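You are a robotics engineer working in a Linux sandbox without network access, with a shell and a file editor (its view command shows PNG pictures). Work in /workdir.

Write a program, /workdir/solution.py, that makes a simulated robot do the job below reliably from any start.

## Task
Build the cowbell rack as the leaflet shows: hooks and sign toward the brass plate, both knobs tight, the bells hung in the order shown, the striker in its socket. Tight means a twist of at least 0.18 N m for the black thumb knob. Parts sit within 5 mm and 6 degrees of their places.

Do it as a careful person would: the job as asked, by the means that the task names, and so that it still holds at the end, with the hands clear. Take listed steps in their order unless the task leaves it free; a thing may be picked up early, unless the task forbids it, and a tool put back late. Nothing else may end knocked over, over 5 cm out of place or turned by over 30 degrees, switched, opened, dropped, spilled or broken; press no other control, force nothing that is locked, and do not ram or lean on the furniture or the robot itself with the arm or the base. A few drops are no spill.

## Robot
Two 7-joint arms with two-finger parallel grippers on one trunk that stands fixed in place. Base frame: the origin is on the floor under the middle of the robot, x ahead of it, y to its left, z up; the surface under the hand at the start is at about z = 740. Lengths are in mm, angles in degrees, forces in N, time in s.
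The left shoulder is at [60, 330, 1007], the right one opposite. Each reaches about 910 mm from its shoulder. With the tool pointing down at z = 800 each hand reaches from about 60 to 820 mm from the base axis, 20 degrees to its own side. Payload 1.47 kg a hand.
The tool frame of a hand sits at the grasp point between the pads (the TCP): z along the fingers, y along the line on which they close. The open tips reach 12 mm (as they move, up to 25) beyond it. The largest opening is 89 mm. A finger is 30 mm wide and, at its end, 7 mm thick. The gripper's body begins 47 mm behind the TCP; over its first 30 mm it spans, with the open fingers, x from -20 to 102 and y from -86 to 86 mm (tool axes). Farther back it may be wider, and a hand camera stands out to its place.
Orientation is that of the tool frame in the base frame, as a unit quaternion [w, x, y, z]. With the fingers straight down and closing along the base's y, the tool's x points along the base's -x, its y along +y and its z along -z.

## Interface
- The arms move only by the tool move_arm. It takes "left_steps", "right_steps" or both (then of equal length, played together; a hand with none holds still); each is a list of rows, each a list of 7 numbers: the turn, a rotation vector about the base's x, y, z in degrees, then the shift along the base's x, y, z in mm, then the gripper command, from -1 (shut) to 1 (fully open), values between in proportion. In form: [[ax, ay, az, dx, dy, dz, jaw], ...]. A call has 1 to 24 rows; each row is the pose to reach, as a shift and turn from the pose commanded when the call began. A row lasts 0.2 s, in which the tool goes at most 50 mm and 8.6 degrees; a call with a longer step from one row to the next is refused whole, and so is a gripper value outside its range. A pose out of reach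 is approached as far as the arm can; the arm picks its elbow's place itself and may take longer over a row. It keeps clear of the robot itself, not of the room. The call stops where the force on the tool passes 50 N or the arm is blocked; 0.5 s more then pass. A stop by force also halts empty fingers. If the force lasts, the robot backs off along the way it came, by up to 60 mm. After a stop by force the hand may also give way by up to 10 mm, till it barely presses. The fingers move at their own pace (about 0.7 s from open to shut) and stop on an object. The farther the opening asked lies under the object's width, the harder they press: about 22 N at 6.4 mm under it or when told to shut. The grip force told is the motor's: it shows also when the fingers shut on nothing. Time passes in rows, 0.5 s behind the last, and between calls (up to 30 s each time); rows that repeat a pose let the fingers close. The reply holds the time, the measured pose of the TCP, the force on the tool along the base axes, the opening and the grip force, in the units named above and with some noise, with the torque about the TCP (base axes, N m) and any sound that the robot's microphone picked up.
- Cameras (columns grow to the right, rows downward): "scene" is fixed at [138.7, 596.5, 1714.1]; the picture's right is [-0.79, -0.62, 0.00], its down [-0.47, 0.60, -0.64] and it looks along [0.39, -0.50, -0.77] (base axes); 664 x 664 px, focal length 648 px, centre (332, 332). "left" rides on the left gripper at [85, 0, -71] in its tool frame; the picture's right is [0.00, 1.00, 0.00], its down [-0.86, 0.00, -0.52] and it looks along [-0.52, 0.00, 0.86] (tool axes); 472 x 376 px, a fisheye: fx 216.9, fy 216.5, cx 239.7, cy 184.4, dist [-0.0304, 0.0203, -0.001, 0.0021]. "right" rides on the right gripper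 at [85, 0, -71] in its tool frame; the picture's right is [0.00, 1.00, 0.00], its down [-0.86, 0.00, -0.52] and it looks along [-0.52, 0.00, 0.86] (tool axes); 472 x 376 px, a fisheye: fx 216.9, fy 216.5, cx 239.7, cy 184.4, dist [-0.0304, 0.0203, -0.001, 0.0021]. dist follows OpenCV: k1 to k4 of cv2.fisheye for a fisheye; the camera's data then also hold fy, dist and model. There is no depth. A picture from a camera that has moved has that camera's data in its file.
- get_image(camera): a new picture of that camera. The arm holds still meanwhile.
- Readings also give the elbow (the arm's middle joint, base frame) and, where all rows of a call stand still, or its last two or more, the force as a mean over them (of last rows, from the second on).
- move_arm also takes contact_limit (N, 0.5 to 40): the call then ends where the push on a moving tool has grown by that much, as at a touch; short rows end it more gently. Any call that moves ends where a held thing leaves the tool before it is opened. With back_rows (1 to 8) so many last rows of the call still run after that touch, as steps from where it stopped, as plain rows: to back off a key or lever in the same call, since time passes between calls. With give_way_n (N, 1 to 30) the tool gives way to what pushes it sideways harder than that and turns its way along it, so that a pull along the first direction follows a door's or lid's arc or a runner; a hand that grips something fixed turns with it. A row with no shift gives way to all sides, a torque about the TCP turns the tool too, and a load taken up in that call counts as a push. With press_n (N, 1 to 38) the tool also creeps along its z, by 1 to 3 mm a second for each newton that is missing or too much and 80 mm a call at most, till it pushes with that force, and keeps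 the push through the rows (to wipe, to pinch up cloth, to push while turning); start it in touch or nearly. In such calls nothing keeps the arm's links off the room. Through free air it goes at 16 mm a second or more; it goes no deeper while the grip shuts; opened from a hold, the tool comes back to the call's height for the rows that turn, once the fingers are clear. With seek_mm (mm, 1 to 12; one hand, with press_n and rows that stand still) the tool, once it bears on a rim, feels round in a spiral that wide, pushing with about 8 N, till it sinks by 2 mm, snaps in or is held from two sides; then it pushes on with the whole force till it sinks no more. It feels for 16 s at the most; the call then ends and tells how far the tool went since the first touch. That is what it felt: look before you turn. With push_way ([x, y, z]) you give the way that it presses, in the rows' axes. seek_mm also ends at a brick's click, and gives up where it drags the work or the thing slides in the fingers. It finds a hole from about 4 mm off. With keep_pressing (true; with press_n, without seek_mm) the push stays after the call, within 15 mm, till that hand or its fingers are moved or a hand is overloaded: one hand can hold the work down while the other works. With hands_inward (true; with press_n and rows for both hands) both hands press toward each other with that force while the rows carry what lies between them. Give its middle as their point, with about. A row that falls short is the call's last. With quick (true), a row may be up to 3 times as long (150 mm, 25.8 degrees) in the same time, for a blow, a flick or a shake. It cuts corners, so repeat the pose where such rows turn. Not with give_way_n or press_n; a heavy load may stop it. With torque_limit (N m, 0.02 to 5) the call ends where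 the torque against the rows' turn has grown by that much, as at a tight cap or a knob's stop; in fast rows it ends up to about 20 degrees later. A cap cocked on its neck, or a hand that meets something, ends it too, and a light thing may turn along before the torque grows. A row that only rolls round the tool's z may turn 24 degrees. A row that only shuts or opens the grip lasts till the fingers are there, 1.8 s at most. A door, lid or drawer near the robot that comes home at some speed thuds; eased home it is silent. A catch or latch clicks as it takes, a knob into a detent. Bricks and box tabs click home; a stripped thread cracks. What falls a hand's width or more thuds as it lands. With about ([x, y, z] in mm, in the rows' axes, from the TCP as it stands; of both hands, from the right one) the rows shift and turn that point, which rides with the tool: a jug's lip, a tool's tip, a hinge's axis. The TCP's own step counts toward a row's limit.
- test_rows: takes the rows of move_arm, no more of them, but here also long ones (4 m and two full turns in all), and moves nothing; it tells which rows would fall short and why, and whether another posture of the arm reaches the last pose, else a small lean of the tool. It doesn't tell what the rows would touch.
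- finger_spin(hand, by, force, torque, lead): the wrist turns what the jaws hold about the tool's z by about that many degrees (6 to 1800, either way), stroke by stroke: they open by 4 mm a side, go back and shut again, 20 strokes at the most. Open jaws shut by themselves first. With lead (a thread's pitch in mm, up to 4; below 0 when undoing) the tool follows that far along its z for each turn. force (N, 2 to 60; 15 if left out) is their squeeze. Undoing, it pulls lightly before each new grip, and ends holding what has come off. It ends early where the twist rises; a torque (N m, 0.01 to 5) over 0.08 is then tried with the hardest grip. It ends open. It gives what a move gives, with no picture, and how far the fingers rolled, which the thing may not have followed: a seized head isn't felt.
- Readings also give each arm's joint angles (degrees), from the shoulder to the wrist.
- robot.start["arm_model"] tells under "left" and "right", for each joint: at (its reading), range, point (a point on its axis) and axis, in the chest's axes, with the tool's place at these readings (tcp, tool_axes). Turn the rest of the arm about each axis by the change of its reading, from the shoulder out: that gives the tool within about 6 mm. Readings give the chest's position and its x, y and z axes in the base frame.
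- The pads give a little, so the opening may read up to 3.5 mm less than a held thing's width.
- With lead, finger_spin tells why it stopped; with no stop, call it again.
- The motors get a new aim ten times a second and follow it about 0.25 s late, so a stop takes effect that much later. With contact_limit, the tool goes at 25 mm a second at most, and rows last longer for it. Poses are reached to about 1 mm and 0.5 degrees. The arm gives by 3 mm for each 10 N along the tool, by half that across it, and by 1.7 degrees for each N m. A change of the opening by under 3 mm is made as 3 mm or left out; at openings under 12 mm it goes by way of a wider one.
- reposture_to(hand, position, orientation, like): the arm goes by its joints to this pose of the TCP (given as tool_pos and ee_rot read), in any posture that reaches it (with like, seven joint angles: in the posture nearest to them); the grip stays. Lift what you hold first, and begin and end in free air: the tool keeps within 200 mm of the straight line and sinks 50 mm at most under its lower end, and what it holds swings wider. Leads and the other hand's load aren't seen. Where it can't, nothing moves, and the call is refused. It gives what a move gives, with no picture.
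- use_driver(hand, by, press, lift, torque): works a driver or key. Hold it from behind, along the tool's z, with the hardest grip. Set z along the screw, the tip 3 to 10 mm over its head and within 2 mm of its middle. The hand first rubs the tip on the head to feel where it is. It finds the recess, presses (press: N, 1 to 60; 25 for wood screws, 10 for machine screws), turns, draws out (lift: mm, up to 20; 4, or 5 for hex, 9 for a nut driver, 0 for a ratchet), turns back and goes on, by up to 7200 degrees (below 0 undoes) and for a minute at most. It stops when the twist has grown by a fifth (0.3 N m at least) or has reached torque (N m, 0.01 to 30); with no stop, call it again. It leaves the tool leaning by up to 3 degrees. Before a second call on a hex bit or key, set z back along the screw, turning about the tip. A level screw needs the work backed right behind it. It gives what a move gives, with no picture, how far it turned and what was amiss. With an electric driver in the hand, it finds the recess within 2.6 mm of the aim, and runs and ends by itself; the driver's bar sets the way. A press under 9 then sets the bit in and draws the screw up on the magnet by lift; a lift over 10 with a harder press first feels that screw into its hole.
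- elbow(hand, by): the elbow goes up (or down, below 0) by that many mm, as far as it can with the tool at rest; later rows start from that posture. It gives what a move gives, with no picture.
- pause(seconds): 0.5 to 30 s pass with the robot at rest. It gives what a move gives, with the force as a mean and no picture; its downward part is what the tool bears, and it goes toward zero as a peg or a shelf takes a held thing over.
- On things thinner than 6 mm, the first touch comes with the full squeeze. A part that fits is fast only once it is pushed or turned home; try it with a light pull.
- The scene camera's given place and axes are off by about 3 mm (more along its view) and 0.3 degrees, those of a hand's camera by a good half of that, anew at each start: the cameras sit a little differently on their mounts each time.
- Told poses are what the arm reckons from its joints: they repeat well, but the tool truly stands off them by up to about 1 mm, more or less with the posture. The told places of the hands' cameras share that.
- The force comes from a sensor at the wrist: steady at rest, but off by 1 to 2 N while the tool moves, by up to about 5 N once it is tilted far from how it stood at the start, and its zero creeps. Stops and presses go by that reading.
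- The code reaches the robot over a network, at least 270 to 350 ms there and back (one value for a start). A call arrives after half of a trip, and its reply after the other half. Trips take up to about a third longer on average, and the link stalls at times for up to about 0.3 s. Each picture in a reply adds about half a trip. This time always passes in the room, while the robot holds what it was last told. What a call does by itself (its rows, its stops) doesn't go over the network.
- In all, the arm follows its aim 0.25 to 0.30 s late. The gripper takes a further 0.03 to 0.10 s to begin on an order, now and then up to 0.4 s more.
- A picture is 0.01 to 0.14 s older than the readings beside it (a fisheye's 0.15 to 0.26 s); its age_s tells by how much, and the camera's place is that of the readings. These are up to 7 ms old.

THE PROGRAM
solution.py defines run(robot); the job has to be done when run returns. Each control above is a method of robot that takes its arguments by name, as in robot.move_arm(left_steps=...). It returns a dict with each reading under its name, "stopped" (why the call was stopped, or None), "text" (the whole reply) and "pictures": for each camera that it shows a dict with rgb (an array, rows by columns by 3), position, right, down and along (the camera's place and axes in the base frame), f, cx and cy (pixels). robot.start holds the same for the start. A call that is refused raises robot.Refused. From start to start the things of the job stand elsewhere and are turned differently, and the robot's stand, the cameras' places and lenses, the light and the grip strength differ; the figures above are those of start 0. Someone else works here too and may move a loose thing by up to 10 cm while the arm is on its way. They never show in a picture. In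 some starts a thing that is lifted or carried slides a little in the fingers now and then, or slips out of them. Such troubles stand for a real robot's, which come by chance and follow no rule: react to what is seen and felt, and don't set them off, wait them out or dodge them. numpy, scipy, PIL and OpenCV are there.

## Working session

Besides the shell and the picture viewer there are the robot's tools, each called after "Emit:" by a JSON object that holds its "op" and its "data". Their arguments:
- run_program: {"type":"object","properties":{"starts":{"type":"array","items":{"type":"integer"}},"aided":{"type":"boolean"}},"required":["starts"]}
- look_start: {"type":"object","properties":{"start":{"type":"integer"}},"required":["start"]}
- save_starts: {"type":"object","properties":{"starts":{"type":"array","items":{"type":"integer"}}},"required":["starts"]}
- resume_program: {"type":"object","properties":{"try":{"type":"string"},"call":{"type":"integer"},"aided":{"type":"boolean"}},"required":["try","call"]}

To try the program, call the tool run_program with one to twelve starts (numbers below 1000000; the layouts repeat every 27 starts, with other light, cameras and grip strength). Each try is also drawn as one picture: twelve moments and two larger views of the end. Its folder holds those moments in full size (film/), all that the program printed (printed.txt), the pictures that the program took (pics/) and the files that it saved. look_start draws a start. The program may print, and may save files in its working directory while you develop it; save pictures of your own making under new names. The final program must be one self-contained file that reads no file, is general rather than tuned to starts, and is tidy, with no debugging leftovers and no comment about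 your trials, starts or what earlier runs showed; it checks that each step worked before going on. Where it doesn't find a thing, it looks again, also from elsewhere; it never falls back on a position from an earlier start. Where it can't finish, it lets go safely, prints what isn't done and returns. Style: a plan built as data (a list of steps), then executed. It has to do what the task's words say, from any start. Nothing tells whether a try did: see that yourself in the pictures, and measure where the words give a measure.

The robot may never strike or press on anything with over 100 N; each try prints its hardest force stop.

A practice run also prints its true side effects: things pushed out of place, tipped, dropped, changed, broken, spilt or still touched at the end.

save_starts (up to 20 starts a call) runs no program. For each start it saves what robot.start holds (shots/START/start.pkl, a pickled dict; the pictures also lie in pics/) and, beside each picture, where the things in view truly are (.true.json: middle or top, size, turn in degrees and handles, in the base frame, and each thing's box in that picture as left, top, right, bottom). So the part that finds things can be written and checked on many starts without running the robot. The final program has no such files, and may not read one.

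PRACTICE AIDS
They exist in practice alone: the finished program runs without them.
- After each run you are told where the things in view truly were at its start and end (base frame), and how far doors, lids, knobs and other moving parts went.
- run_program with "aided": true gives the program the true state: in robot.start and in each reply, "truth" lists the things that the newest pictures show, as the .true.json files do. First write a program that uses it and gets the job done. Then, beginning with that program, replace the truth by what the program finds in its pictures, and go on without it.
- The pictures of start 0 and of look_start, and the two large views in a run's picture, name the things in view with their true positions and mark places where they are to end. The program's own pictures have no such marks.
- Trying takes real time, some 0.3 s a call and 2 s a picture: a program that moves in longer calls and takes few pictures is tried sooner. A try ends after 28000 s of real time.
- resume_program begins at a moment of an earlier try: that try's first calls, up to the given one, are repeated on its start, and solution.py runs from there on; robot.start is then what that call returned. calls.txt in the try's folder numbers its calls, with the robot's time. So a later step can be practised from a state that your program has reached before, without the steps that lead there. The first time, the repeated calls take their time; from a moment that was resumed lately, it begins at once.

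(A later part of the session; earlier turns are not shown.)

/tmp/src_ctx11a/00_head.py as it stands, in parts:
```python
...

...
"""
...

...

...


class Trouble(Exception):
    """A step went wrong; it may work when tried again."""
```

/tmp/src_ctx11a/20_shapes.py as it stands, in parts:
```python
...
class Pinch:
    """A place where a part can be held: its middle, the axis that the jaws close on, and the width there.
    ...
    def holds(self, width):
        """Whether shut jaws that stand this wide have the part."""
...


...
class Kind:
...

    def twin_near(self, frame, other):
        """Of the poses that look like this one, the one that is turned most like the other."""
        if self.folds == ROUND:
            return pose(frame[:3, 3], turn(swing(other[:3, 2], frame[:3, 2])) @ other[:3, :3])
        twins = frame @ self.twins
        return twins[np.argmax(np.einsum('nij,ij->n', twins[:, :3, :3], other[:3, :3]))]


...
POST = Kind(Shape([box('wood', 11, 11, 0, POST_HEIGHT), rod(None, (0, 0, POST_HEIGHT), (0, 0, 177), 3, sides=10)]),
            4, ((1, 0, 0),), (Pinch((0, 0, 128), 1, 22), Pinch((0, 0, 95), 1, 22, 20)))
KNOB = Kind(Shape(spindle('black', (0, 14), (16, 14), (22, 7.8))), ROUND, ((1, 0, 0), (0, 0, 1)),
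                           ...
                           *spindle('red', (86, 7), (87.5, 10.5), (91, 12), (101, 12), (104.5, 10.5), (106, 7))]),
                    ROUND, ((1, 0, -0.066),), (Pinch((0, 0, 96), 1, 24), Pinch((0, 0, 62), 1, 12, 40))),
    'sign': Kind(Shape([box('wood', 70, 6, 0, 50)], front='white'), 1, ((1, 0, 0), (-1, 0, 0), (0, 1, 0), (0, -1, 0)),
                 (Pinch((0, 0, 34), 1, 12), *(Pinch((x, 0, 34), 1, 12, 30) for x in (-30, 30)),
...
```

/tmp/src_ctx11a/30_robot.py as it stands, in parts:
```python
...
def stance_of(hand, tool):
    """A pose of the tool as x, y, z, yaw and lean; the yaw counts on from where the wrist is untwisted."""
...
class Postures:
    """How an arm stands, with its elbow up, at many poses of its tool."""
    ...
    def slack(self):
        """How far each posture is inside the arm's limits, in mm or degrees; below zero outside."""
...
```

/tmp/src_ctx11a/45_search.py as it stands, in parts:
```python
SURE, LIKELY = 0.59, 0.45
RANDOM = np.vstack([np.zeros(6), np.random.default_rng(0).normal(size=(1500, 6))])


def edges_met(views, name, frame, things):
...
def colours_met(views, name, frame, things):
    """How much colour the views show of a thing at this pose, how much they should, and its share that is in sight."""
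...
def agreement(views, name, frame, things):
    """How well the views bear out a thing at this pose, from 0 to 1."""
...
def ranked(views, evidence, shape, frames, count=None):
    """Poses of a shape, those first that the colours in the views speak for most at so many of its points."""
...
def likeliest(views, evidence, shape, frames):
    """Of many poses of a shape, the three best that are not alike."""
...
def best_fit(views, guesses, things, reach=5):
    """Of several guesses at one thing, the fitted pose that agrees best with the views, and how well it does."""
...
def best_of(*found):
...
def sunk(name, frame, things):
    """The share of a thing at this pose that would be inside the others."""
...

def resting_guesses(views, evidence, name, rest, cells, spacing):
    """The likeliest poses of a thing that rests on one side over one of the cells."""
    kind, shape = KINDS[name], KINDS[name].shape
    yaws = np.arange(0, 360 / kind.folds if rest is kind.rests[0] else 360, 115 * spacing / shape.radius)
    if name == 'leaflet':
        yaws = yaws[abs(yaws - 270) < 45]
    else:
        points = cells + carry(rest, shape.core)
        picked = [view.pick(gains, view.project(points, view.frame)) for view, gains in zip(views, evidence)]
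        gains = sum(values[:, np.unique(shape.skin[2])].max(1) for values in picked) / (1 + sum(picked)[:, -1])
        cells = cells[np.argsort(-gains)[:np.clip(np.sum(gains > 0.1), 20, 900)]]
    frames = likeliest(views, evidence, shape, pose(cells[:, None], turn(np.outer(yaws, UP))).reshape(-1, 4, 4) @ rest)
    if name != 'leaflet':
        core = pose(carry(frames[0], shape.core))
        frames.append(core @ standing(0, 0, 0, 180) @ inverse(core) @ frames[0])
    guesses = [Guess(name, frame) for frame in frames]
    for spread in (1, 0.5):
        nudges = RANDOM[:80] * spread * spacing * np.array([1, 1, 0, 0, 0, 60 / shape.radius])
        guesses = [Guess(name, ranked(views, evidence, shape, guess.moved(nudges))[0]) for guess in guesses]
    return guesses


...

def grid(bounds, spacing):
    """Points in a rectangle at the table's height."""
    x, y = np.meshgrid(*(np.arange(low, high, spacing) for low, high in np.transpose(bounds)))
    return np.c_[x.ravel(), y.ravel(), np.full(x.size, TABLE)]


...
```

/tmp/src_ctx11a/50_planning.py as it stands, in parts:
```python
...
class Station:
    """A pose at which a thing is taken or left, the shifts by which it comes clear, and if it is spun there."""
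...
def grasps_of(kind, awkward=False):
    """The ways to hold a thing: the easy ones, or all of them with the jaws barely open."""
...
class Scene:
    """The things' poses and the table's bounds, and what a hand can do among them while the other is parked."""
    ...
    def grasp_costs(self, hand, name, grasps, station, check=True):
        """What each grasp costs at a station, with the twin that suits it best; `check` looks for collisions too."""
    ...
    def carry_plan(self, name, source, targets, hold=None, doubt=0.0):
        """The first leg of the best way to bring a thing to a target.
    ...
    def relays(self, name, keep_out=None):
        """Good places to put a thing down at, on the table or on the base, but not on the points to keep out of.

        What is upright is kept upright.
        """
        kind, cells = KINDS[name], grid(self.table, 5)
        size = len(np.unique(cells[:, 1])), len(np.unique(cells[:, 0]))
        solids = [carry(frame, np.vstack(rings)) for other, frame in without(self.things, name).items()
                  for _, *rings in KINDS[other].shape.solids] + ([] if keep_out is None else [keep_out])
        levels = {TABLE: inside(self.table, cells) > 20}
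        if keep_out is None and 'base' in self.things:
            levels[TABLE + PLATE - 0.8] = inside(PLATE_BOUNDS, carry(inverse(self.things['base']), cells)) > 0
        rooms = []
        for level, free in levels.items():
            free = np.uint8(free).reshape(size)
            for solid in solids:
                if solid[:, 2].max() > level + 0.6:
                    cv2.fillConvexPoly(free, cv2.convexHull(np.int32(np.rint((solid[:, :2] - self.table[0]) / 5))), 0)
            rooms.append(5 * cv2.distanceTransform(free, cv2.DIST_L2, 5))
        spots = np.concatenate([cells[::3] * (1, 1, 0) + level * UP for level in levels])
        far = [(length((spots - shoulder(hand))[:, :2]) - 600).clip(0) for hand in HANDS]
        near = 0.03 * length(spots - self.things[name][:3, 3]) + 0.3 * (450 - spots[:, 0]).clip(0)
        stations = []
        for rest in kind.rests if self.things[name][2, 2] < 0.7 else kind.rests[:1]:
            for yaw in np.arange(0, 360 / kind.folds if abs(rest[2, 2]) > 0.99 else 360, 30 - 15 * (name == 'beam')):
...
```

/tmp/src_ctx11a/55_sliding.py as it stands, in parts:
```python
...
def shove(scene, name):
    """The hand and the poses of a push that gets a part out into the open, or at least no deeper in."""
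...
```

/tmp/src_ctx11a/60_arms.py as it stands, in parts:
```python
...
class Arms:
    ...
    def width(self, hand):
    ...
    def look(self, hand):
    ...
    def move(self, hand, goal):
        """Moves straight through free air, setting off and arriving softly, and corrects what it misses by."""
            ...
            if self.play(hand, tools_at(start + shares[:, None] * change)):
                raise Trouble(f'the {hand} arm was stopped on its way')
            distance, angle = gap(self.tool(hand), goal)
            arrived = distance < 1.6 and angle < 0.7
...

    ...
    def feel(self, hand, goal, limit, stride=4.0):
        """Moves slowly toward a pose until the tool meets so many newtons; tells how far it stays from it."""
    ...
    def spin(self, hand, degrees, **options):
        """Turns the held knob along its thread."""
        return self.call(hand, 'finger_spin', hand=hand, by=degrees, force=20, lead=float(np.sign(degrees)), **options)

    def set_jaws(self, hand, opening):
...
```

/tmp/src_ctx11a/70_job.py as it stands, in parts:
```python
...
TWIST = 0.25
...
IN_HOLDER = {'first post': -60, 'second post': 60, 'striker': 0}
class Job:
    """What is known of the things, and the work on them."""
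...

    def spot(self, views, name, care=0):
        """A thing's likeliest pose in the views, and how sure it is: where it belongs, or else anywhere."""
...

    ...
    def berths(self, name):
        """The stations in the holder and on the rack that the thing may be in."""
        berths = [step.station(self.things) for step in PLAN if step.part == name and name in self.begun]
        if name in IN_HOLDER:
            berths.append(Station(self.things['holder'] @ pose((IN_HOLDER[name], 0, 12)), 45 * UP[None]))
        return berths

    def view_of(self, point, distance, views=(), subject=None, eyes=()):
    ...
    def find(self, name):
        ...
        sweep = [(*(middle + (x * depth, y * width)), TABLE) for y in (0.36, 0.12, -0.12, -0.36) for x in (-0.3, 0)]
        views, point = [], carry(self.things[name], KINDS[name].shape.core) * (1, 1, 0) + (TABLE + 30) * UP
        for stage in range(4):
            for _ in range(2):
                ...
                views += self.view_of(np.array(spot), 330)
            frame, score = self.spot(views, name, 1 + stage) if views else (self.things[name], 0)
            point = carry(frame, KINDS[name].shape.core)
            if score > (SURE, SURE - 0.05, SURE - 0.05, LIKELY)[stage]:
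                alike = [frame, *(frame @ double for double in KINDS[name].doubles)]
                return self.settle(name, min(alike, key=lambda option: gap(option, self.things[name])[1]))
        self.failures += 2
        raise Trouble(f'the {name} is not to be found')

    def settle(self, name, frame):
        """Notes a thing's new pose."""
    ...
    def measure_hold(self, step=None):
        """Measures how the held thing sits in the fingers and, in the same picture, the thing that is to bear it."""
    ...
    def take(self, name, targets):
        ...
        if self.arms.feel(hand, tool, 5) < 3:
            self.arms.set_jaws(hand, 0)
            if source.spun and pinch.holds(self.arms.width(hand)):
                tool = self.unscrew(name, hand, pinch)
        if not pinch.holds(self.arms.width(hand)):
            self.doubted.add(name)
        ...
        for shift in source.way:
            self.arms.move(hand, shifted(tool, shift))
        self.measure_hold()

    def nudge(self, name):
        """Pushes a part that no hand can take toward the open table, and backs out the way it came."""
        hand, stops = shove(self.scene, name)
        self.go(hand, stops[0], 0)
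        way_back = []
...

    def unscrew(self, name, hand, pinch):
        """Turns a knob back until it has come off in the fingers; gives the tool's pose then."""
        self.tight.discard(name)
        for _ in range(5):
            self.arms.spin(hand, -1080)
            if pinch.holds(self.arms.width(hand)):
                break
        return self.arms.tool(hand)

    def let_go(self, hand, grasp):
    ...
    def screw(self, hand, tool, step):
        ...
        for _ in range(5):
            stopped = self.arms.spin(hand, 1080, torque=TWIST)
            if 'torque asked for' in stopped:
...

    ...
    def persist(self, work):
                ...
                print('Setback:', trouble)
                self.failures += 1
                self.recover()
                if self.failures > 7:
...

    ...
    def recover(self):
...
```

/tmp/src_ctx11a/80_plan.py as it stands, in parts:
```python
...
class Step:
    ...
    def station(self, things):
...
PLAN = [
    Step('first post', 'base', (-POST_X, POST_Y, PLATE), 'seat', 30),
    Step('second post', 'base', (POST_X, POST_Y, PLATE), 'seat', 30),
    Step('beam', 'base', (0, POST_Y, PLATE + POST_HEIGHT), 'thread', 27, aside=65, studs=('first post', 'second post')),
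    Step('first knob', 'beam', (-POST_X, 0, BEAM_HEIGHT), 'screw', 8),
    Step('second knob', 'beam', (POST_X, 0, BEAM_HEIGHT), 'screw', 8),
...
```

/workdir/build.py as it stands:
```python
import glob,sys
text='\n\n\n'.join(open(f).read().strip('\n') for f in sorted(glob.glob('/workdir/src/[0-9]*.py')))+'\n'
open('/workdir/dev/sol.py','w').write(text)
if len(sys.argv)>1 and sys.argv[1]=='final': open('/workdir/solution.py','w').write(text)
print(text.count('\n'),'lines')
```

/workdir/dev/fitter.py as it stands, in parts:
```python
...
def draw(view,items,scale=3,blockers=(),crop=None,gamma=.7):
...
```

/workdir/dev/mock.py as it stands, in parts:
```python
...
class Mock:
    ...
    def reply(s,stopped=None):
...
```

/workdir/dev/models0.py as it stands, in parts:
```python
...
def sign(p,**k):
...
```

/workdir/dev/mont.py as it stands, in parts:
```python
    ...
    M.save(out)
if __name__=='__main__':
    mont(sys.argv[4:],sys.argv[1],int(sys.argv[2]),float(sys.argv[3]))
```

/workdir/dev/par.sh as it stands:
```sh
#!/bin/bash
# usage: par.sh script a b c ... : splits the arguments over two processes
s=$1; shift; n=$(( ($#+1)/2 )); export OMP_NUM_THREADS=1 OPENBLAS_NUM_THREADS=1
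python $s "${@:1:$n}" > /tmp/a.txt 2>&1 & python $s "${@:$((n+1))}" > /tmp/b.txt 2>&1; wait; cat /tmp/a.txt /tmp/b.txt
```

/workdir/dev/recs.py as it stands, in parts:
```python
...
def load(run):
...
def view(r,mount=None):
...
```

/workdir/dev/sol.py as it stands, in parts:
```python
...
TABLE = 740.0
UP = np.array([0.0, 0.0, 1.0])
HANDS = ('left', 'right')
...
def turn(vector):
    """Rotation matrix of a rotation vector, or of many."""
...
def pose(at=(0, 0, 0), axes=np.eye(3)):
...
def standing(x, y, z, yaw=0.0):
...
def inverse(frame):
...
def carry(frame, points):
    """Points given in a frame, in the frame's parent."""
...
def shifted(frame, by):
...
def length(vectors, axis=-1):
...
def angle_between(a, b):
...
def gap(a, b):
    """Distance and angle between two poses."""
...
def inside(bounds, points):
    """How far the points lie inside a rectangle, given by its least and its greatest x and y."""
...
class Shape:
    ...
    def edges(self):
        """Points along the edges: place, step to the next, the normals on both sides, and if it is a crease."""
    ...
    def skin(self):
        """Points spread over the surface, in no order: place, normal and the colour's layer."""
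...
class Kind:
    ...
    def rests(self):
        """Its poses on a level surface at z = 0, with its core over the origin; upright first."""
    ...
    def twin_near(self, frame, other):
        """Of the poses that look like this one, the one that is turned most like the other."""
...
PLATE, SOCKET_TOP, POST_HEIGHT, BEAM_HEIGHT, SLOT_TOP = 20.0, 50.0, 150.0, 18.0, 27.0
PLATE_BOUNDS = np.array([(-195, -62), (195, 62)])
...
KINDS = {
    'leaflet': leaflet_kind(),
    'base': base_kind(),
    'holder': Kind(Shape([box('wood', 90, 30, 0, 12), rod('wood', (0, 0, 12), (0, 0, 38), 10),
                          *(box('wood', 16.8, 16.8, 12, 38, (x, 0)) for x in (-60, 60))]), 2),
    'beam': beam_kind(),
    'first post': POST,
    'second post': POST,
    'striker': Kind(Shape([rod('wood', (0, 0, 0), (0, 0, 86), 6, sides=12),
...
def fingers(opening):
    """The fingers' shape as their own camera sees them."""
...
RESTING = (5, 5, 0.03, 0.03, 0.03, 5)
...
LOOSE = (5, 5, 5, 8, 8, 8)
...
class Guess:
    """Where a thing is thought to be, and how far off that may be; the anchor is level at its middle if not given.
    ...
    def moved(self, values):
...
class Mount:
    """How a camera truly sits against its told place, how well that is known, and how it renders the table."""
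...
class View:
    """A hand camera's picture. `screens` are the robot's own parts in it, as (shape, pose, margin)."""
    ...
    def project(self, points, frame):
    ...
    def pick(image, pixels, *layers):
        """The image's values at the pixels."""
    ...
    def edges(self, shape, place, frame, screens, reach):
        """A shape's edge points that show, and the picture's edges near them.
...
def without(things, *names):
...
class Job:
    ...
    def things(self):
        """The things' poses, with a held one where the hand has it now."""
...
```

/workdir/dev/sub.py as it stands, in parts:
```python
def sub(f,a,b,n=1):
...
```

```bash
cd /workdir; cp dev/sol.py dev/sol_old.py; python - <<'E'
import sys; sys.path.insert(0,'dev')
from sub import sub
f='src/45_search.py'
s=open(f).read()
a=s.index('def resting_guesses');b=s.index('def grid(')
new='''def relief(solids, table):
    """How high solids, given by their corners, rise over the table, as a picture with a pixel for each 5 mm."""
    heights = np.full(np.int32(np.ceil(np.ptp(table, axis=0)[::-1] / 5)), TABLE)
    for solid in sorted(solids, key=lambda solid: solid[:, 2].max()):
        cv2.fillConvexPoly(heights, cv2.convexHull(np.int32(np.rint((solid[:, :2] - table[0]) / 5))), solid[:, 2].max())
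    return heights


def solids_of(things):
    return [carry(frame, np.vstack(rings)) for name, frame in things.items() for _, *rings in KINDS[name].shape.solids]


def draped(shape, rest, cells, yaw, ground):
    """A shape's poses over the cells, each tilted from its rest until it lies lowest on the ground."""
    tilted = standing(0, 0, 0, yaw) @ TILTS @ rest
    points = np.array([carry(frame, [shape.core, *shape.edges[0][::len(shape.edges[0]) // 70]]) for frame in tilted])
    lifts = (ground(cells[:, None, None, :2] + points[..., :2]) - points[..., 2]).max(2)
    best = np.argmin(lifts + points[:, 0, 2], 1)
    return shifted(tilted[best], np.c_[cells[:, :2], lifts[np.arange(len(cells)), best]])


def resting_guesses(views, evidence, name, rest, cells, spacing, ground):
    """The likeliest poses of a thing that rests on one side over one of the cells: level, or on uneven ground."""
    kind, shape = KINDS[name], KINDS[name].shape
    yaws = np.arange(0, 360 / kind.folds if rest is kind.rests[0] else 360, 115 * spacing / shape.radius)
    if name == 'leaflet':
        yaws = yaws[abs(yaws - 270) < 45]
    else:
        points = cells + carry(rest, shape.core) + np.outer((-8, 4, 16, 28) if ground else 0, UP)[:, None]
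        picked = [view.pick(gains, view.project(points, view.frame)) for view, gains in zip(views, evidence)]
        gains = sum(values[..., np.unique(shape.skin[2])].max(2) for values in picked) / (1 + sum(picked)[..., -1])
        cells = cells[np.argsort(-gains.max(0))[:np.clip(np.sum(gains.max(0) > 0.1), 20, 900)]]
    if ground:
        frames = np.concatenate([draped(shape, rest, cells, yaw, ground) for yaw in yaws])
    else:
        frames = pose(cells[:, None], turn(np.outer(yaws, UP))).reshape(-1, 4, 4) @ rest
    frames = likeliest(views, evidence, shape, frames)
    if name != 'leaflet':
        frames.append(frames[0] @ inverse(rest) @ standing(0, 0, 0, 180) @ rest)
    guesses = [Guess(name, frame, LOOSE if ground else RESTING) for frame in frames]
    scatter = spacing * np.repeat((1, 60 / shape.radius), 3) * (np.array(guesses[0].freedom) > 1)
    for spread in (1, 0.5):
        frames = [ranked(views, evidence, shape, guess.moved(RANDOM[:80] * spread * scatter))[0] for guess in guesses]
        guesses = [Guess(name, frame, guesses[0].freedom) for frame in frames]
    return guesses


def search(views, name, others, table, care):
    """Looks for a thing all over the table and the base, on one side after another, and then in other places.

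    Without care, the first clear find will do; with care, it also looks for the thing leaning on something low.
    """
    kind, evidence, best, tried = KINDS[name], [view.evidence(others, table) for view in views], (None, -1.0), []
    spacing = np.clip(kind.shape.radius / 16, 4, 7 if kind.pinches else 12)
    cells = grid(table, spacing)
    if 'base' in others:
        cells[:, 2] += PLATE * (inside(PLATE_BOUNDS, carry(inverse(others['base']), cells)) > 0)
    if 'leaflet' in others:
        cells = cells[inside(((-215, -100), (215, 300)), carry(inverse(others['leaflet']), cells)) < 0]
    heights, untried = relief([solid for solid in solids_of(others) if solid[:, 2].max() < TABLE + 55], table), cells

    def resting(rest, over, ground=None):
        guesses = resting_guesses(views, evidence, name, rest, over, spacing, ground)
        guesses = [guess for guess in guesses if sunk(name, guess.frame, others) < 0.2] or guesses[:1]
        first = best_fit(views, guesses, others)
        place, sure = best_of(first, best_fit(views, [Guess(name, first[0], guesses[0].freedom)], others))
        return place, sure * np.clip(1.5 - 5 * sunk(name, place, others), 0.1, 1)

    for _ in range(3):
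        for rest in kind.rests:
            frame, score = found = resting(rest, untried)
            tried.append(frame)
            if score > max(best[1] + 0.02, LIKELY) and rest is not kind.rests[0]:
                nearest = np.argsort(length(untried - carry(frame, kind.shape.core)))[:100]
                upright = resting(kind.rests[0], untried[nearest])
                found = upright if upright[1] > score - (0.02 if care else 0.07) else found
            best = found if score > best[1] + 0.02 else best
            if best[1] > SURE + 0.1 and not care:
                return best
        if best[1] > SURE + 0.04:
            break
        for frame in tried:
            untried = untried[length((untried - carry(frame, kind.shape.core))[:, :2]) > 30 + kind.shape.radius / 3]
    if care and kind.pinches and best[1] < SURE + 0.2:
        leaning = [resting(rest, cells, lambda xy: View.pick(heights, (xy - table[0]) / 5)) for rest in kind.rests]
        frame, score = best_of(*leaning)
        if score > best[1] + 0.06 and min(angle_between(frame[2, :3], rest[2, :3]) for rest in kind.rests) > 3:
            return frame, score
    return best


'''
s=s[:a]+new+s[b:]
s=s.replace("size=(1500, 6))])\n","size=(1500, 6))])\nTILTS = pose(axes=turn(np.kron(np.r_[0:29:4, -4:-29:-4][:, None], np.eye(3)[:2])))\n")
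open(f,'w').write(s)
f='src/50_planning.py'
sub(f,"""        size = len(np.unique(cells[:, 1])), len(np.unique(cells[:, 0]))
        solids = [carry(frame, np.vstack(rings)) for other, frame in without(self.things, name).items()
                  for _, *rings in KINDS[other].shape.solids] + ([] if keep_out is None else [keep_out])
""","""        heights = relief(solids_of(without(self.things, name)) + ([] if keep_out is None else [keep_out]), self.table)
""")
sub(f,"""        rooms = []
        for level, free in levels.items():
            free = np.uint8(free).reshape(size)
            for solid in solids:
                if solid[:, 2].max() > level + 0.6:
                    cv2.fillConvexPoly(free, cv2.convexHull(np.int32(np.rint((solid[:, :2] - self.table[0]) / 5))), 0)
            rooms.append(5 * cv2.distanceTransform(free, cv2.DIST_L2, 5))
""","""        vacant = [free.reshape(heights.shape) & (heights < level + 0.6) for level, free in levels.items()]
        rooms = [5 * cv2.distanceTransform(np.uint8(free), cv2.DIST_L2, 5) for free in vacant]
""")
E
python build.py
cat > dev/t_lean.py <<'E'
"""t_lean.py run:name:call0:call1[:holder] ... : search on recorded views, new against old"""
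import sys,time;sys.path.insert(0,'/workdir/dev')
from recs import *
import sol,sol_old
def setup(run,name,a,b,M=sol):
    R=load(run);mounts={}
    for h in HANDS:
        rs=[r for r in R if r['hand']==h]
        mounts[h]=M.Mount();M.View(rs[0]['pic'],mounts[h],[])
    V=[];rs=[r for r in R if a<r['call']<=b]
    for r in rs:
        m=mounts[r['hand']];m.error=r['mount'];V.append(M.View(r['pic'],m,[(M.fingers(round(r['width'])),r['tool'],1.)]))
    return V,rs
def tr(rs,name,F):
    key=name.split()[0] if 'bell' in name else name.split()[-1]
    c=[x for r in rs for x in r['truth'] or [] if key in x['name'].split()]
    if not c: return 'no truth'
    m=carry(F,KINDS[name].shape.middle);x=min(c,key=lambda x:length(m-x['centre']))
    return f"d{(np.array(x['centre'])-m).round(0)} tilt {x['tilt']} vs {angle_between(F[:3,2],UP):.0f}"
if __name__=='__main__':
  for arg in sys.argv[1:]:
    run,name,a,b,*o=arg.split(':');name=name.replace('_',' ');out=[]
    for M in (sol_old,sol) if 'old' in o else (sol,):
        V,rs=setup('026_start'+run,name,int(a),int(b),M);T=dict(rs[-1]['things']);tb=rs[-1]['table'];t=time.time()
        if 'holder' in o:
            F,s=M.search(V,'holder',without(T,'holder',name,'striker','first post','second post') if int(a)<100 else without(T,'holder',name,'striker'),tb,0)
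            F=KINDS['holder'].twin_near(F,T['holder']);ch=F@inverse(T['holder']);print('holder',round(s,2),round(M.agreement(V,'holder',T['holder'],T),2),gap(F,T['holder']))
            for k in ('holder','striker')+(('second post',) if int(a)<100 else ()): T[k]=ch@T[k]
        F,s=M.search(V,name,without(T,name),tb,1);out.append(f'{s:.2f} {tr(rs,name,F)} {time.time()-t:.0f}s')
    print(arg,len(V),' | '.join(out),flush=True)
    cv2.imwrite(f'/tmp/L{run}_{b}.jpg',np.hstack([draw(v,{**T,name:F},1.5,only=[name,'holder']) for v in V[-2:]])[...,::-1])
E
timeout 550 dev/par.sh dev/t_lean.py 135:striker:705:711:old 135:striker:705:721 135:striker:751:758 130:first_post:72:81:holder 130:second_post:118:126:holder 130:second_post:118:134:holder 130:second_post:118:126 130:second_post:173:181:holder 2>&1 | tail -20
```

```text
2142 lines
135:striker:705:711:old 2 0.45 d[-23. -52.  -8.] tilt 73 vs 86 2s | 0.86 d[-1.  1. -0.] tilt 73 vs 73 6s
135:striker:705:721 4 0.84 d[-0.  2. -0.] tilt 73 vs 73 10s
135:striker:751:758 2 0.89 d[ 1.  1. -0.] tilt 73 vs 73 6s
holder 0.63 0.27 (np.float64(31.075540989421754), np.float64(12.411219504442858))
130:first_post:72:81:holder 2 0.81 d[-1.  1. -1.] tilt 92 vs 92 7s
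holder 0.66 0.25 (np.float64(30.715461611750232), np.float64(12.34646977097649))
130:second_post:118:126:holder 2 0.76 d[ -6.  -6. -16.] tilt 92 vs 103 5s
holder 0.62 0.26 (np.float64(30.54970172051855), np.float64(12.338084701755765))
130:second_post:118:134:holder 4 0.75 d[-1. -0. -1.] tilt 92 vs 93 14s
130:second_post:118:126 2 0.43 d[ 39. -17.  20.] tilt 92 vs 104 6s
holder 0.68 0.25 (np.float64(30.839659759210605), np.float64(12.327987352167742))
130:second_post:173:181:holder 2 0.74 d[-7. 11. -7.] tilt 92 vs 106 6s
```

```bash
cd /workdir; python - <<'E'
import sys; sys.path.insert(0,'dev')
from sub import sub
f='src/20_shapes.py'
sub(f,"""            4, ((1, 0, 0),), (Pinch((0, 0, 128), 1, 22), Pinch((0, 0, 95), 1, 22, 20)))""",
"""            4, ((1, 0, 0),), [Pinch((0, 0, z), 1, 22, cost) for z, cost in ((128, 0), (95, 20), (55, 90), (15, 90))])""")
sub(f,"""(Pinch((0, 0, 96), 1, 24), Pinch((0, 0, 62), 1, 12, 40))),""",
"""
                    (Pinch((0, 0, 96), 1, 24), Pinch((0, 0, 62), 1, 12, 40), Pinch((0, 0, 20), 1, 12, 90))),""".lstrip(' '))
s=open(f).read().replace("ROUND, ((1, 0, -0.066),), \n","ROUND, ((1, 0, -0.066),),\n");open(f,'w').write(s)
sub(f,"""    def twin_near(self, frame, other):""",'''    def leans(self, frame):
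        """Whether it is tilted from all of its rests at this pose."""
        return all(angle_between(frame[2, :3], rest[2, :3]) > 3 for rest in self.rests)

    def twin_near(self, frame, other):''')
f='src/45_search.py'
sub(f,"min(angle_between(frame[2, :3], rest[2, :3]) for rest in kind.rests) > 3","kind.leans(frame)")
f='src/00_head.py'
sub(f,'''    """A step went wrong; it may work when tried again."""
''','''    """A step went wrong; it may work when tried again. `weight` tells how much that counts toward giving up."""

    def __init__(self, text, weight=1):
        super().__init__(text)
        self.weight = weight
''')
f='src/70_job.py'
sub(f,"""            frame, score = self.spot(views, name, 1 + stage) if views else (self.things[name], 0)
            point = carry(frame, KINDS[name].shape.core)
            if score > (SURE, SURE - 0.05, SURE - 0.05, LIKELY)[stage]:
                alike = [frame, *(frame @ double for double in KINDS[name].doubles)]
                return self.settle(name, min(alike, key=lambda option: gap(option, self.things[name])[1]))
        self.failures += 2
        raise Trouble(f'the {name} is not to be found')
""",'''            self.follow_holder(views)
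            frame, score = self.spot(views, name, True) if views else (self.things[name], 0)
            point, close_up = carry(frame, kind.shape.core), stage in (1, 3)
            if score > (SURE, SURE - 0.05, SURE - 0.05, LIKELY)[stage] and (close_up or not kind.leans(frame)):
                alike = [frame, *(frame @ double for double in kind.doubles)]
                return self.settle(name, min(alike, key=lambda option: gap(option, self.things[name])[1]))
        raise Trouble(f'the {name} is not to be found', 3)

    def follow_holder(self, views):
        """Finds the holder anew, with what stands in it, if the views show that it has been pushed."""
        things, old, holder = self.sure, self.things['holder'], KINDS['holder']
        if colours_met(views, 'holder', old, things)[2] > 0.3 and agreement(views, 'holder', old, things) < LIKELY:
            held = [name for name in IN_HOLDER if name in things and gap(things[name], self.nook(name))[0] < 10]
            frame, score = search(views, 'holder', without(things, 'holder', *held), self.scene.table, False)
            if score > SURE - 0.03 and gap(frame, old)[0] < 110:
                self.things['holder'] = holder.twin_near(frame, old)
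                self.things.update({name: self.things['holder'] @ inverse(old) @ things[name] for name in held})
''')
sub(f,"""        views, point = [], carry(self.things[name], KINDS[name].shape.core) * (1, 1, 0) + (TABLE + 30) * UP
""","""        views, kind = [], KINDS[name]
        point = carry(self.things[name], kind.shape.core) * (1, 1, 0) + (TABLE + 30) * UP
""")
sub(f,"def spot(self, views, name, care=0):","def spot(self, views, name, care=False):")
sub(f,"""        if name in IN_HOLDER:
            berths.append(Station(self.things['holder'] @ pose((IN_HOLDER[name], 0, 12)), 45 * UP[None]))
        return berths
""",'''        return berths + [Station(self.nook(name), 45 * UP[None])] if name in IN_HOLDER else berths

    def nook(self, name):
        """A part's pose in the holder."""
        return self.things['holder'] @ pose((IN_HOLDER[name], 0, 12))
''')
sub(f,"""                self.failures += 1
                self.recover()""","""                self.failures += trouble.weight
                self.recover()""")
sub(f,"""            self.arms.set_jaws(hand, 0)
            if source.spun and pinch.holds(self.arms.width(hand)):
                tool = self.unscrew(name, hand, pinch)
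""","""            self.arms.set_jaws(hand, 0)
            if source.spun and pinch.holds(self.arms.width(hand)):
                tool = self.unscrew(name, hand, tool)
""")
sub(f,"""            self.arms.move(hand, shifted(tool, shift))
        self.measure_hold()
""","""            self.arms.move(hand, shifted(tool, shift))
        if source.spun and agreement([self.arms.look(hand)], 'beam', self.things['beam'], self.things) < LIKELY:
            self.arms.feel(hand, tool, 6)
            self.let_go(hand, grasp)
            raise Trouble(f'the beam comes up with the {name}', 3)
        self.measure_hold()
""")
sub(f,'''    def unscrew(self, name, hand, pinch):
        """Turns a knob back until it has come off in the fingers; gives the tool's pose then."""
        self.tight.discard(name)
        for _ in range(5):
            self.arms.spin(hand, -1080)
            if pinch.holds(self.arms.width(hand)):
                break
        return self.arms.tool(hand)
''','''    def unscrew(self, name, hand, tool):
        """Spins a knob off its thread, with no pull that would lift the post, and grips it; gives the tool's pose."""
        self.tight.discard(name)
        for _ in range(3):
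            self.arms.spin(hand, -900)
            tool = shifted(pose(tool[:3, 3], self.arms.tool(hand)[:3, :3]), 2 * UP)
            self.arms.move(hand, tool)
        self.arms.set_jaws(hand, 0)
        return tool
''')
sub(f,"self.arms.spin(hand, 1080, torque=TWIST)","self.arms.spin(hand, 1080, lead=1.0, torque=TWIST)")
f='src/60_arms.py'
sub(f,"force=20, lead=float(np.sign(degrees)), **options)","force=20, **options)")
sub(f,"""                raise Trouble(f'the {hand} arm was stopped on its way')
            distance, angle = gap(self.tool(hand), goal)""","""                raise Trouble(f'the {hand} arm was stopped on its way', 3)
            distance, angle = gap(self.tool(hand), goal)""")
E
sed -n 72,115p src/60_arms.py; python build.py; grep -n "finger_spin" -A22 dev/mock.py | head -50
```

```text
        if distance > 5 or angle > 3:
            raise Trouble(f'the {hand} arm fell short')

    def travel(self, hand, stances):
        for start, end in zip(stances, stances[1:]):
            change = end - start
            count = 1 + int(max(length(change[:3]) / 560, (abs(change[3]) + length(change[4:])) / 98))
            for stance in np.linspace(start, end, count + 1)[1:]:
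                self.move(hand, tools_at(stance))

    def feel(self, hand, goal, limit, stride=4.0):
        """Moves slowly toward a pose until the tool meets so many newtons; tells how far it stays from it."""
        start, change = self.way(hand, goal)
        count = min(1 + int(length(change[:3]) / stride), 23)
        self.play(hand, tools_at(np.linspace(start, start + change, count + 1)[1:]), contact_limit=limit)
        return gap(self.tool(hand), goal)[0]

    def seek(self, hand, force):
        """Presses down and feels round for a hole."""
        self.play(hand, [self.tool(hand)], press_n=force, seek_mm=6, push_way=[0, 0, -1])

    def spin(self, hand, degrees, **options):
        """Turns the held knob along its thread."""
        return self.call(hand, 'finger_spin', hand=hand, by=degrees, force=20, **options)

    def set_jaws(self, hand, opening):
        self.jaws[hand] = opening
        self.play(hand, [self.tool(hand)])

    def straighten(self, hand):
        """Takes the arm, which is high up and free, to its parking pose with the elbow up and nothing wound."""
        x, y, z, w = Rotation.from_matrix(PARK[hand][:3, :3]).as_quat()
        self.call(hand, 'reposture_to', hand=hand, position=PARK[hand][:3, 3].tolist(), orientation=[w, x, y, z],
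                  like=[-24, -35, 0, 130, 0, 85, -24])
        self.balked.discard(hand)

    def wound(self, hand):
        """Whether the arm has drifted far from its plain posture, or has balked at a way."""
        joints = self.readings[f'{hand}_joint angles']
        return hand in self.balked or max(abs(joints[0]), 20 - joints[1], abs(joints[2]), abs(joints[4])) > 100
2169 lines
49:    def finger_spin(s,hand,**k):
50-        if k['by']<0:
51-            n=s.held[0];s.T[n][2,3]+=6;s.tool[hand][2,3]+=6;return s.reply('off')
52-        n=s.held[0];s.held=None;s.w[hand]=42;dz=928-s.T[n][2,3];s.T[n][2,3]+=dz;s.tool[hand][2,3]+=dz;s.t+=150
53-        return s.reply('the twist at the wrist rose to the torque asked for')
54-    def floor(s,n):
55-        F=s.T[n];low=carry(F,KINDS[n].shape.corners)[:,2].min();p=carry(inverse(s.T['base']),carry(F,KINDS[n].shape.core))
56-        if 'bell' in n and low>800: return 1
57-        if low>880 and n in('beam','sign','first knob','second knob'): return low-{'beam':910,'sign':928}.get(n,934)
58-        return low-(759.6 if inside(PLATE_BOUNDS,p)>0 else 740)
59-    def move_arm(s,left_steps=None,right_steps=None,**o):
60-        h='left' if left_steps else 'right';R=np.array(left_steps or right_steps);assert len(R)<=24,len(R);s.t+=.2*len(R)+.8
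61-        Q=turn(np.vstack([[0,0,0],R[:,:3]]));assert length(np.diff(np.vstack([[0,0,0],R[:,3:6]]),axis=0)).max()<=50 and length(turn_of(Q[1:]@Q[:-1].transpose(0,2,1))).max()<=8.6,'long row'
62-        T0=s.tool[h].copy();want=(R[-1,6]+1)*44.45;stop=None
63-        for r in R:
64-            old=s.tool[h];s.tool[h]=pose(T0[:3,3]+r[3:6],turn(r[:3])@T0[:3,:3]);P=Postures(h,s.tool[h][None])
65-            if P.span[0]>648 or abs(P.roll[0])>170: W.log('MOCK out of reach',P.span,P.roll)
66-            if s.held and s.held[1]==h:
67-                n=s.held[0];s.T[n]=s.tool[h]@s.held[2];f=s.floor(n)
68-                if f<0 and o.get('contact_limit'): s.tool[h][2,3]-=f;s.T[n][2,3]-=f;stop='the force on the tool changed';break
69-                if n==s.drop and s.T[n][2,3]>830 and (s.at is None or abs(carry(inverse(s.T['base']),s.T[n][:3,3])[0])<190):
70-                    s.drop=None;s.held=None;s.w[h]=0;k=KINDS[n]
71-                    for _ in range(200):
```

```bash
cd /workdir; python - <<'E'
import sys; sys.path.insert(0,'dev')
from sub import sub
f='src/70_job.py'
sub(f,'''    def unscrew(self, name, hand, tool):
        """Spins a knob off its thread, with no pull that would lift the post, and grips it; gives the tool's pose."""
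        self.tight.discard(name)
        for _ in range(3):
            self.arms.spin(hand, -900)
            tool = shifted(pose(tool[:3, 3], self.arms.tool(hand)[:3, :3]), 2 * UP)
            self.arms.move(hand, tool)
        self.arms.set_jaws(hand, 0)
        return tool
''','''    def unscrew(self, name, hand, pinch):
        """Spins a knob off its thread, with no pull that would lift the post, and grips it; gives the tool's pose."""
        self.tight.discard(name)
        at = self.arms.tool(hand)[:3, 3]
        for rise in (3, 6):
            self.arms.spin(hand, -1400)
            self.arms.set_jaws(hand, pinch.opening)
            self.arms.move(hand, pose(at + rise * UP, self.arms.tool(hand)[:3, :3]))
        self.arms.set_jaws(hand, 0)
        return self.arms.tool(hand)
''')
sub(f,"tool = self.unscrew(name, hand, tool)","tool = self.unscrew(name, hand, pinch)")
sub('dev/mock.py',"n=s.held[0];s.T[n][2,3]+=6;s.tool[hand][2,3]+=6;return s.reply('off')","n=s.held[0] if s.held else s.last;s.last=n;s.held=None;s.w[hand]=42;s.T[n][2,3]+=3;return s.reply(None)")
E
python build.py; cat > dev/t_planpk.py <<'E'
"""plans for the leaning post of 130 and the far post of 133, the far bell of 134"""
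import sys,time;sys.path.insert(0,'/workdir/dev')
from t_lean import *
def tryplan(T,tb,name,label):
    sc=Scene(T,tb);step=next(s for s in PLAN if s.part==name);t=time.time()
    try:
        l=sc.carry_plan(name,Station(T[name],30*UP[None]),[step.station(T)]);print(label,l.hand,l.grasp.pinch.centre,stance_of(l.hand,l.start@l.grasp.frame).round(),'->',stance_of(l.hand,l.end@l.grasp.frame).round(),f'{time.time()-t:.0f}s')
    except Trouble as e:
        print(label,e,f'{time.time()-t:.0f}s')
        try: h,w=shove(sc,name);print('  shove',h,(w[3]-w[2])[:2,3].round())
        except Trouble as e: print('  ',e)
if sys.argv[1]=='a':
  for name,a,b in (('first post',72,81),('second post',118,134)):
    V,rs=setup('026_start130',name,a,b);j=Job.__new__(Job);j.hold=None;j.scene=Scene(dict(rs[-1]['things']),rs[-1]['table']);j.doubted={name};j.begun={name};j.built=set()
    j.follow_holder(V);F,s=j.spot(V,name,True);print(s,tr(rs,name,F),KINDS[name].leans(F));j.things[name]=F;tryplan(j.things,j.scene.table,name,'130 '+name)
else:
  import glob
  for run,name in (('133','second post'),('134','white bell')):
    for f in sorted(glob.glob(f'/workdir/runs/026_start{run}/plan*.pkl'))[:4]:
        T,tb,a=pickle.load(open(f,'rb'))
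        if a[0]==name: print(f[-11:],carry(T[name],[(0,0,0),(0,0,150)]).round().tolist());tryplan(T,tb,name,run)
E
timeout 500 dev/par.sh dev/t_planpk.py a b 2>&1 | tail -24
```

```text
2170 lines
0.8114985217065289 d[-1.  1. -1.] tilt 92 vs 92 True
130 first post no hand can bring the first post to its place 2s
  shove left [-11.  64.]
0.7482337224196693 d[-1. -0. -1.] tilt 92 vs 93 True
130 second post no hand can bring the second post to its place 2s
  shove left [-6. 34.]
plan112.pkl [[802.0, 116.0, 751.0], [897.0, 232.0, 751.0]]
133 no hand can bring the second post to its place 3s
  shove left [ 6. 34.]
plan118.pkl [[801.0, 116.0, 751.0], [897.0, 232.0, 751.0]]
133 no hand can bring the second post to its place 2s
  shove left [ 6. 34.]
plan132.pkl [[791.0, 127.0, 751.0], [897.0, 233.0, 751.0]]
133 left (0, 0, 15) [797. 133. 773.  45.  28. -28.] -> [577. 340. 773.  90.  40.  -0.] 5s
plan149.pkl [[780.0, 141.0, 751.0], [896.0, 236.0, 751.0]]
133 no hand can bring the second post to its place 3s
   no hand can get at the second post
plan593.pkl [[813.0, -117.0, 755.0], [784.0, 29.0, 735.0]]
134 no hand can bring the white bell to its place 4s
   no hand can get at the white bell
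plan600.pkl [[814.0, -119.0, 755.0], [784.0, 27.0, 735.0]]
134 no hand can bring the white bell to its place 3s
   no hand can get at the white bell
```

```bash
cd /workdir; cat src/30_robot.py; cat > dev/t_why.py <<'E'
import sys,time;sys.path.insert(0,'/workdir/dev')
from t_lean import *
def why(T,tb,name,label):
    sc=Scene(T,tb);G=grasps_of(KINDS[name],True);src=Station(T[name],30*UP[None])
    for h in HANDS:
        for chk in (False,True):
            c=sc.grasp_costs(h,name,G,src,chk)[0];print(label,h,chk,{p.centre[2]:int(sum(np.isfinite(c[[g.pinch.centre==p.centre for g in G]]))) for p in KINDS[name].pinches})
V,rs=setup('026_start130','first post',72,81);name='first post';j=Job.__new__(Job);j.hold=None;j.scene=Scene(dict(rs[-1]['things']),rs[-1]['table']);j.doubted={name};j.begun={name};j.built=set()
j.follow_holder(V);F,s=j.spot(V,name,True);j.things[name]=F;pickle.dump((j.things,j.scene.table),open('/tmp/s130.pkl','wb'));why(j.things,j.scene.table,name,'130')
for k in (112,149):
    T,tb,a=pickle.load(open(f'/workdir/runs/026_start133/plan{k}.pkl','rb'));why(T,tb,'second post','133')
    print({n:f[:3,3].round().tolist() for n,f in T.items() if n in('leaflet','base','holder','first post','striker','sign')})
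E
python dev/t_why.py; python dev/mont.py /tmp/m.png 1 0.9 runs/026_start133/o118_second_post.jpg
```

```text
# ---------------------------------------------------------------------------------------------------- robot model

UPPER_ARM, FOREARM, FOREARM_BEND, WRIST_BACK, WRIST_OFFSET = 297.7, 351.2, 12.75, 247.0, 76.0
STRETCH, MOST_ROLL, MOST_LEAN, FULL_OPENING = 636.0, 150.0, 61.0, 88.9
CAMERA = pose((85, 0, -70.5), np.array([[0, -0.856, -0.517], [1, 0, 0], [0, -0.517, 0.856]]))


def shoulder(hand):
    return np.array([60.0, 330.0 * SIDE[hand], 1007.0])


def fingertip(opening):
    """How far the fingers reach beyond the TCP."""
    return 25 - 13 * (opening / FULL_OPENING) ** 2


def tool_axes(yaw, lean=(0, 0, 0)):
    """The fingers down and the camera's side toward the yaw, then leaned by a level rotation vector."""
    return turn(lean) @ turn(np.multiply.outer(yaw, UP)) @ np.diag([1.0, -1.0, -1.0])


def stance_of(hand, tool):
    """A pose of the tool as x, y, z, yaw and lean; the yaw counts on from where the wrist is untwisted."""
    lean = swing(-UP, tool[:3, 2])
    wound = bearing(tool[:3, 3] - shoulder(hand)) + Postures(hand, tool[None]).roll[0]
    return np.r_[tool[:3, 3], wound + wrap(bearing(turn(-lean) @ tool[:3, 0]) - wound), lean[:2]]


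def tools_at(stances):
    return pose(stances[..., :3], tool_axes(stances[..., 3], stances[..., [4, 5, 5]] * (1, 1, 0)))


def backed(tools, by):
    """Poses of the tool, drawn back along the fingers."""
    return shifted(tools, -tools[..., :3, 2] * np.asarray(by)[..., None])


@lru_cache(maxsize=None)
def gripper(opening, shut=None):
    """The hand's shape in the tool's frame; with `shut`, all that its fingers sweep in closing to that width."""
    inner, outer, tip = (shut or opening) / 2, opening / 2, fingertip(shut or opening)
    spans = [((-24, 28), (-52, 52), (-78, -45)), ((-39, 39), (-52, 52), (-180, -78)),
             ((-59, -39), (-18, 18), (-124, -76)), ((70, 110), (-17, 17), (-102, -60)),
             ((39, 70), (-8, 8), (-128, -92))]
    for side in (-1, 1):
        spans += [((-15.5, 15.5), (side * inner, side * (outer + 12)), (tip - 40, tip)),
                  ((-15, 15), (side * inner, side * (outer + 30)), (tip - 54, tip - 40)),
                  ((-15, 15), (side * inner, side * min(87, outer + 52)), (-82, tip - 54))]
    return Shape([box('black', np.ptp(x) / 2, np.ptp(y) / 2, *z, (np.mean(x), np.mean(y))) for x, y, z in spans])


@lru_cache(maxsize=None)
def fingers(opening):
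    """The fingers' shape as their own camera sees them."""
    solids, inner, tip = [], opening / 2, fingertip(opening)
    for side in (-1, 1):
        solids += [box('black', 15, 5.5, tip - 42, tip, (0, side * (inner + 5))),
                   ('black', ring(15, 11, tip - 34, (0, side * (inner + 11))),
                    ring(16, 32, tip - 64, (0, side * (inner + 28))))]
    return Shape(solids)


class Postures:
    """How an arm stands, with its elbow up, at many poses of its tool."""

    def __init__(self, hand, tools):
        self.tools, x, z = tools, tools[:, :3, 0], tools[:, :3, 2]
        back = tools[:, :3, 3] - WRIST_BACK * z - shoulder(hand)
        forearm = unit(unit(back * (1, 1, 0)) - 0.2 * UP)
        for _ in range(4):
            self.outward = unit(forearm - dot(forearm, z)[:, None] * z)
            wrist = back - WRIST_OFFSET * self.outward
            span, level = length(wrist), unit(wrist * (1, 1, 0))
            bend = np.arccos(np.clip((span ** 2 + FOREARM ** 2 - UPPER_ARM ** 2) / (2 * span * FOREARM), -1, 1))
            slope = (np.arcsin(wrist[:, 2] / span) - bend)[:, None]
            forearm = level * np.cos(slope - np.radians(FOREARM_BEND)) + UP * np.sin(slope - np.radians(FOREARM_BEND))
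        self.wrist, self.along = wrist + shoulder(hand), level * np.cos(slope) + UP * np.sin(slope)
        self.roll = np.degrees(np.arctan2(dot(np.cross(x, self.outward), z), dot(x, self.outward)))
        self.span, self.lean, self.pitch = span, angle_between(z, -UP), angle_between(forearm, z)
        self.nearness = length(wrist[:, :2])

    def slack(self):
        """How far each posture is inside the arm's limits, in mm or degrees; below zero outside."""
        return np.min([STRETCH - self.span, self.nearness - 130, self.tools[:, 0, 3] - 240,
                       MOST_ROLL - abs(self.roll), self.pitch - 14, MOST_LEAN - self.lean], 0)

    def strain(self):
        """What the postures cost: an upright tool and an arm that is neither stretched nor twisted are best."""
        return (self.lean + 0.015 * self.lean ** 2 + 0.1 * abs(self.roll)
                + 0.7 * (self.span - 590).clip(0) + 4 * (30 - self.pitch).clip(0))

    def boxes(self, shape, held=None):
        """The boxes of the wrist, the forearm, the hand's shape and a held thing's boxes, in the base frame."""
        z, across = self.tools[:, :3, 2], unit(np.cross(UP, self.along))
        wrist = pose(self.wrist + 38 * self.outward + 12 * z,
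                     np.stack([self.outward, np.cross(z, self.outward), z], -1))
        forearm = pose(self.wrist - self.along * 160, np.stack([self.along, across, np.cross(self.along, across)], -1))
        frames, halves = (np.concatenate(both) for both in zip(shape.boxes, held)) if held else shape.boxes
        return (np.concatenate([wrist[:, None], forearm[:, None], self.tools[:, None] @ frames], 1),
                np.vstack([(80, 62, 56), (200, 70, 50), halves]))


def clearance(moving, fixed, enough=25.0):
    """For each of many sets of boxes, about how far it is from the fixed boxes; `enough` at most."""
    (frames, halves), (others, other_halves) = moving, fixed
    if len(frames) > 300:
        return np.concatenate([clearance((part, halves), fixed, enough) for part in np.array_split(frames, 2)])
    centres = frames[:, :, :3, 3].reshape(-1, 3)
    reach = np.tile(length(halves), len(frames)) + enough
    result = np.full(len(frames), float(enough))
    pairs = [np.flatnonzero(np.all(abs((centres - other[:3, 3]) @ other[:3, :3]) - half < reach[:, None], 1))
             for other, half in zip(others, other_halves)]
    i, j = np.concatenate(pairs), np.repeat(np.arange(len(others)), [len(p) for p in pairs])
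    a, b, first, second = halves[i % len(halves)], other_halves[j], frames.reshape(-1, 4, 4)[i, :3], others[j, :3]
    axes = first[:, :, :3].transpose(0, 2, 1) @ second[:, :, :3]
    apart = np.einsum('nij,ni->nj', first[:, :, :3], second[:, :, 3] - first[:, :, 3])
    spread = abs(axes)
    room = np.maximum((abs(apart) - a - np.einsum('nij,nj->ni', spread, b)).max(1),
                      (abs(np.einsum('nij,ni->nj', axes, apart)) - b - np.einsum('nij,ni->nj', spread, a)).max(1))
    i, a, b, axes, apart, spread, room = (values[room < enough] for values in (i, a, b, axes, apart, spread, room))
    p, q = [1, 2, 0], [2, 0, 1]
    crossed = (abs(apart[:, q, None] * axes[:, p] - apart[:, p, None] * axes[:, q])
               - a[:, p, None] * spread[:, q] - a[:, q, None] * spread[:, p]
               - b[:, None, p] * spread[:, :, q] - b[:, None, q] * spread[:, :, p])
    sines = np.sqrt(np.maximum(1 - axes ** 2, 1e-9))
    crossed = np.where(sines > 0.05, crossed / sines, -np.inf).max((1, 2), initial=-np.inf)
    np.minimum.at(result, i // len(halves), np.maximum(room, crossed))
    return result


def boxes_of(placed):
    """The boxes of several (shape, pose) pairs."""
    return (np.concatenate([frame @ shape.boxes[0] for shape, frame in placed]),
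            np.concatenate([shape.boxes[1] for shape, _ in placed]))
130 left False {128: 0, 95: 0, 55: 0, 15: 0}
130 left True {128: 0, 95: 0, 55: 0, 15: 0}
130 right False {128: 0, 95: 0, 55: 0, 15: 0}
130 right True {128: 0, 95: 0, 55: 0, 15: 0}
133 left False {128: 0, 95: 0, 55: 0, 15: 0}
133 left True {128: 0, 95: 0, 55: 0, 15: 0}
133 right False {128: 0, 95: 0, 55: 0, 15: 0}
133 right True {128: 0, 95: 0, 55: 0, 15: 0}
{'base': [671.0, 1.0, 740.0], 'leaflet': [1009.0, -2.0, 740.0], 'holder': [698.0, 276.0, 740.0], 'first post': [705.0, 167.0, 760.0], 'striker': [698.0, 276.0, 752.0], 'sign': [719.0, 370.0, 740.0]}
133 left False {128: 0, 95: 74, 55: 124, 15: 160}
133 left True {128: 0, 95: 0, 55: 0, 15: 0}
133 right False {128: 0, 95: 0, 55: 0, 15: 0}
133 right True {128: 0, 95: 0, 55: 0, 15: 0}
{'base': [671.0, 1.0, 740.0], 'leaflet': [1009.0, -2.0, 740.0], 'holder': [698.0, 276.0, 740.0], 'first post': [705.0, 167.0, 760.0], 'striker': [698.0, 276.0, 752.0], 'sign': [719.0, 370.0, 740.0]}
```

View /tmp/m.png

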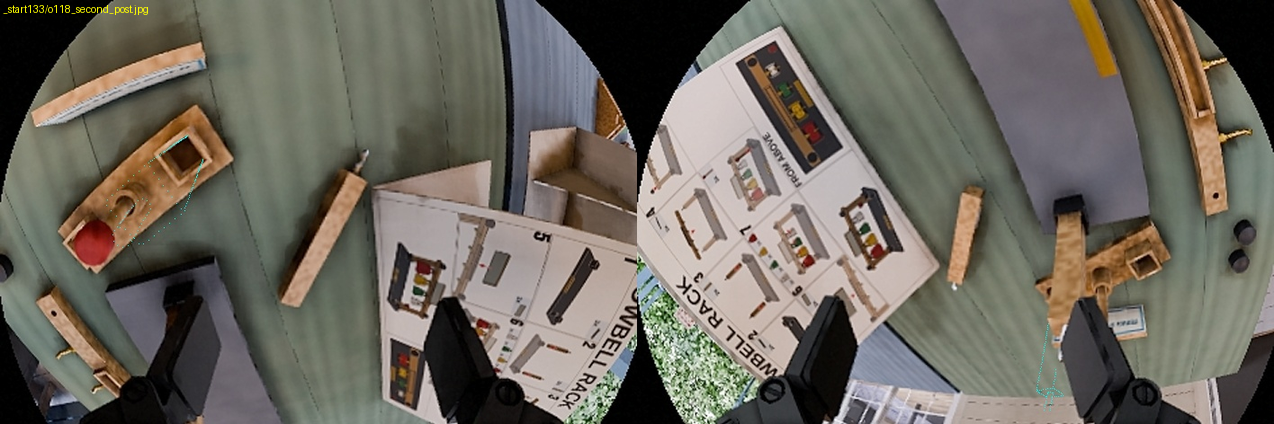

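```bash
cd /workdir/dev; python - <<'E'
from data import *
T,tb=pickle.load(open('/tmp/s130.pkl','rb'));F=T['first post'];print(F);print(carry(F,[(0,0,0),(0,0,150)]));print({n:f[:3,3].round().tolist() for n,f in T.items() if n in('leaflet','base','holder','second post','striker','sign')})
G=grasps_of(POST,True);print(len(G))
tools=((F@POST.twins)[:,None]@np.array([g.frame for g in G])).reshape(-1,4,4);ok=-tools[:,2,2]>np.cos(np.radians(61));print(ok.sum())
P=Postures('left',tools[ok]);print(np.percentile(P.span,[0,10,50]),np.percentile(P.slack(),[50,90,100]))
E
```

```text
[[ -0.45   0.87   0.23 716.49]
 [ -0.07   0.22  -0.97 356.25]
 [ -0.89  -0.45  -0.04 780.46]
 [  0.     0.     0.     1.  ]]
[[716.49 356.25 780.46]
 [750.52 210.27 774.99]]
{'base': [668.0, 67.0, 740.0], 'leaflet': [951.0, 40.0, 740.0], 'holder': [752.0, 321.0, 740.0], 'second post': [812.0, 324.0, 752.0], 'striker': [752.0, 321.0, 752.0], 'sign': [637.0, 418.0, 740.0]}
1648
1292
[650.69 665.58 721.68] [-85.68 -29.58 -14.69]
```

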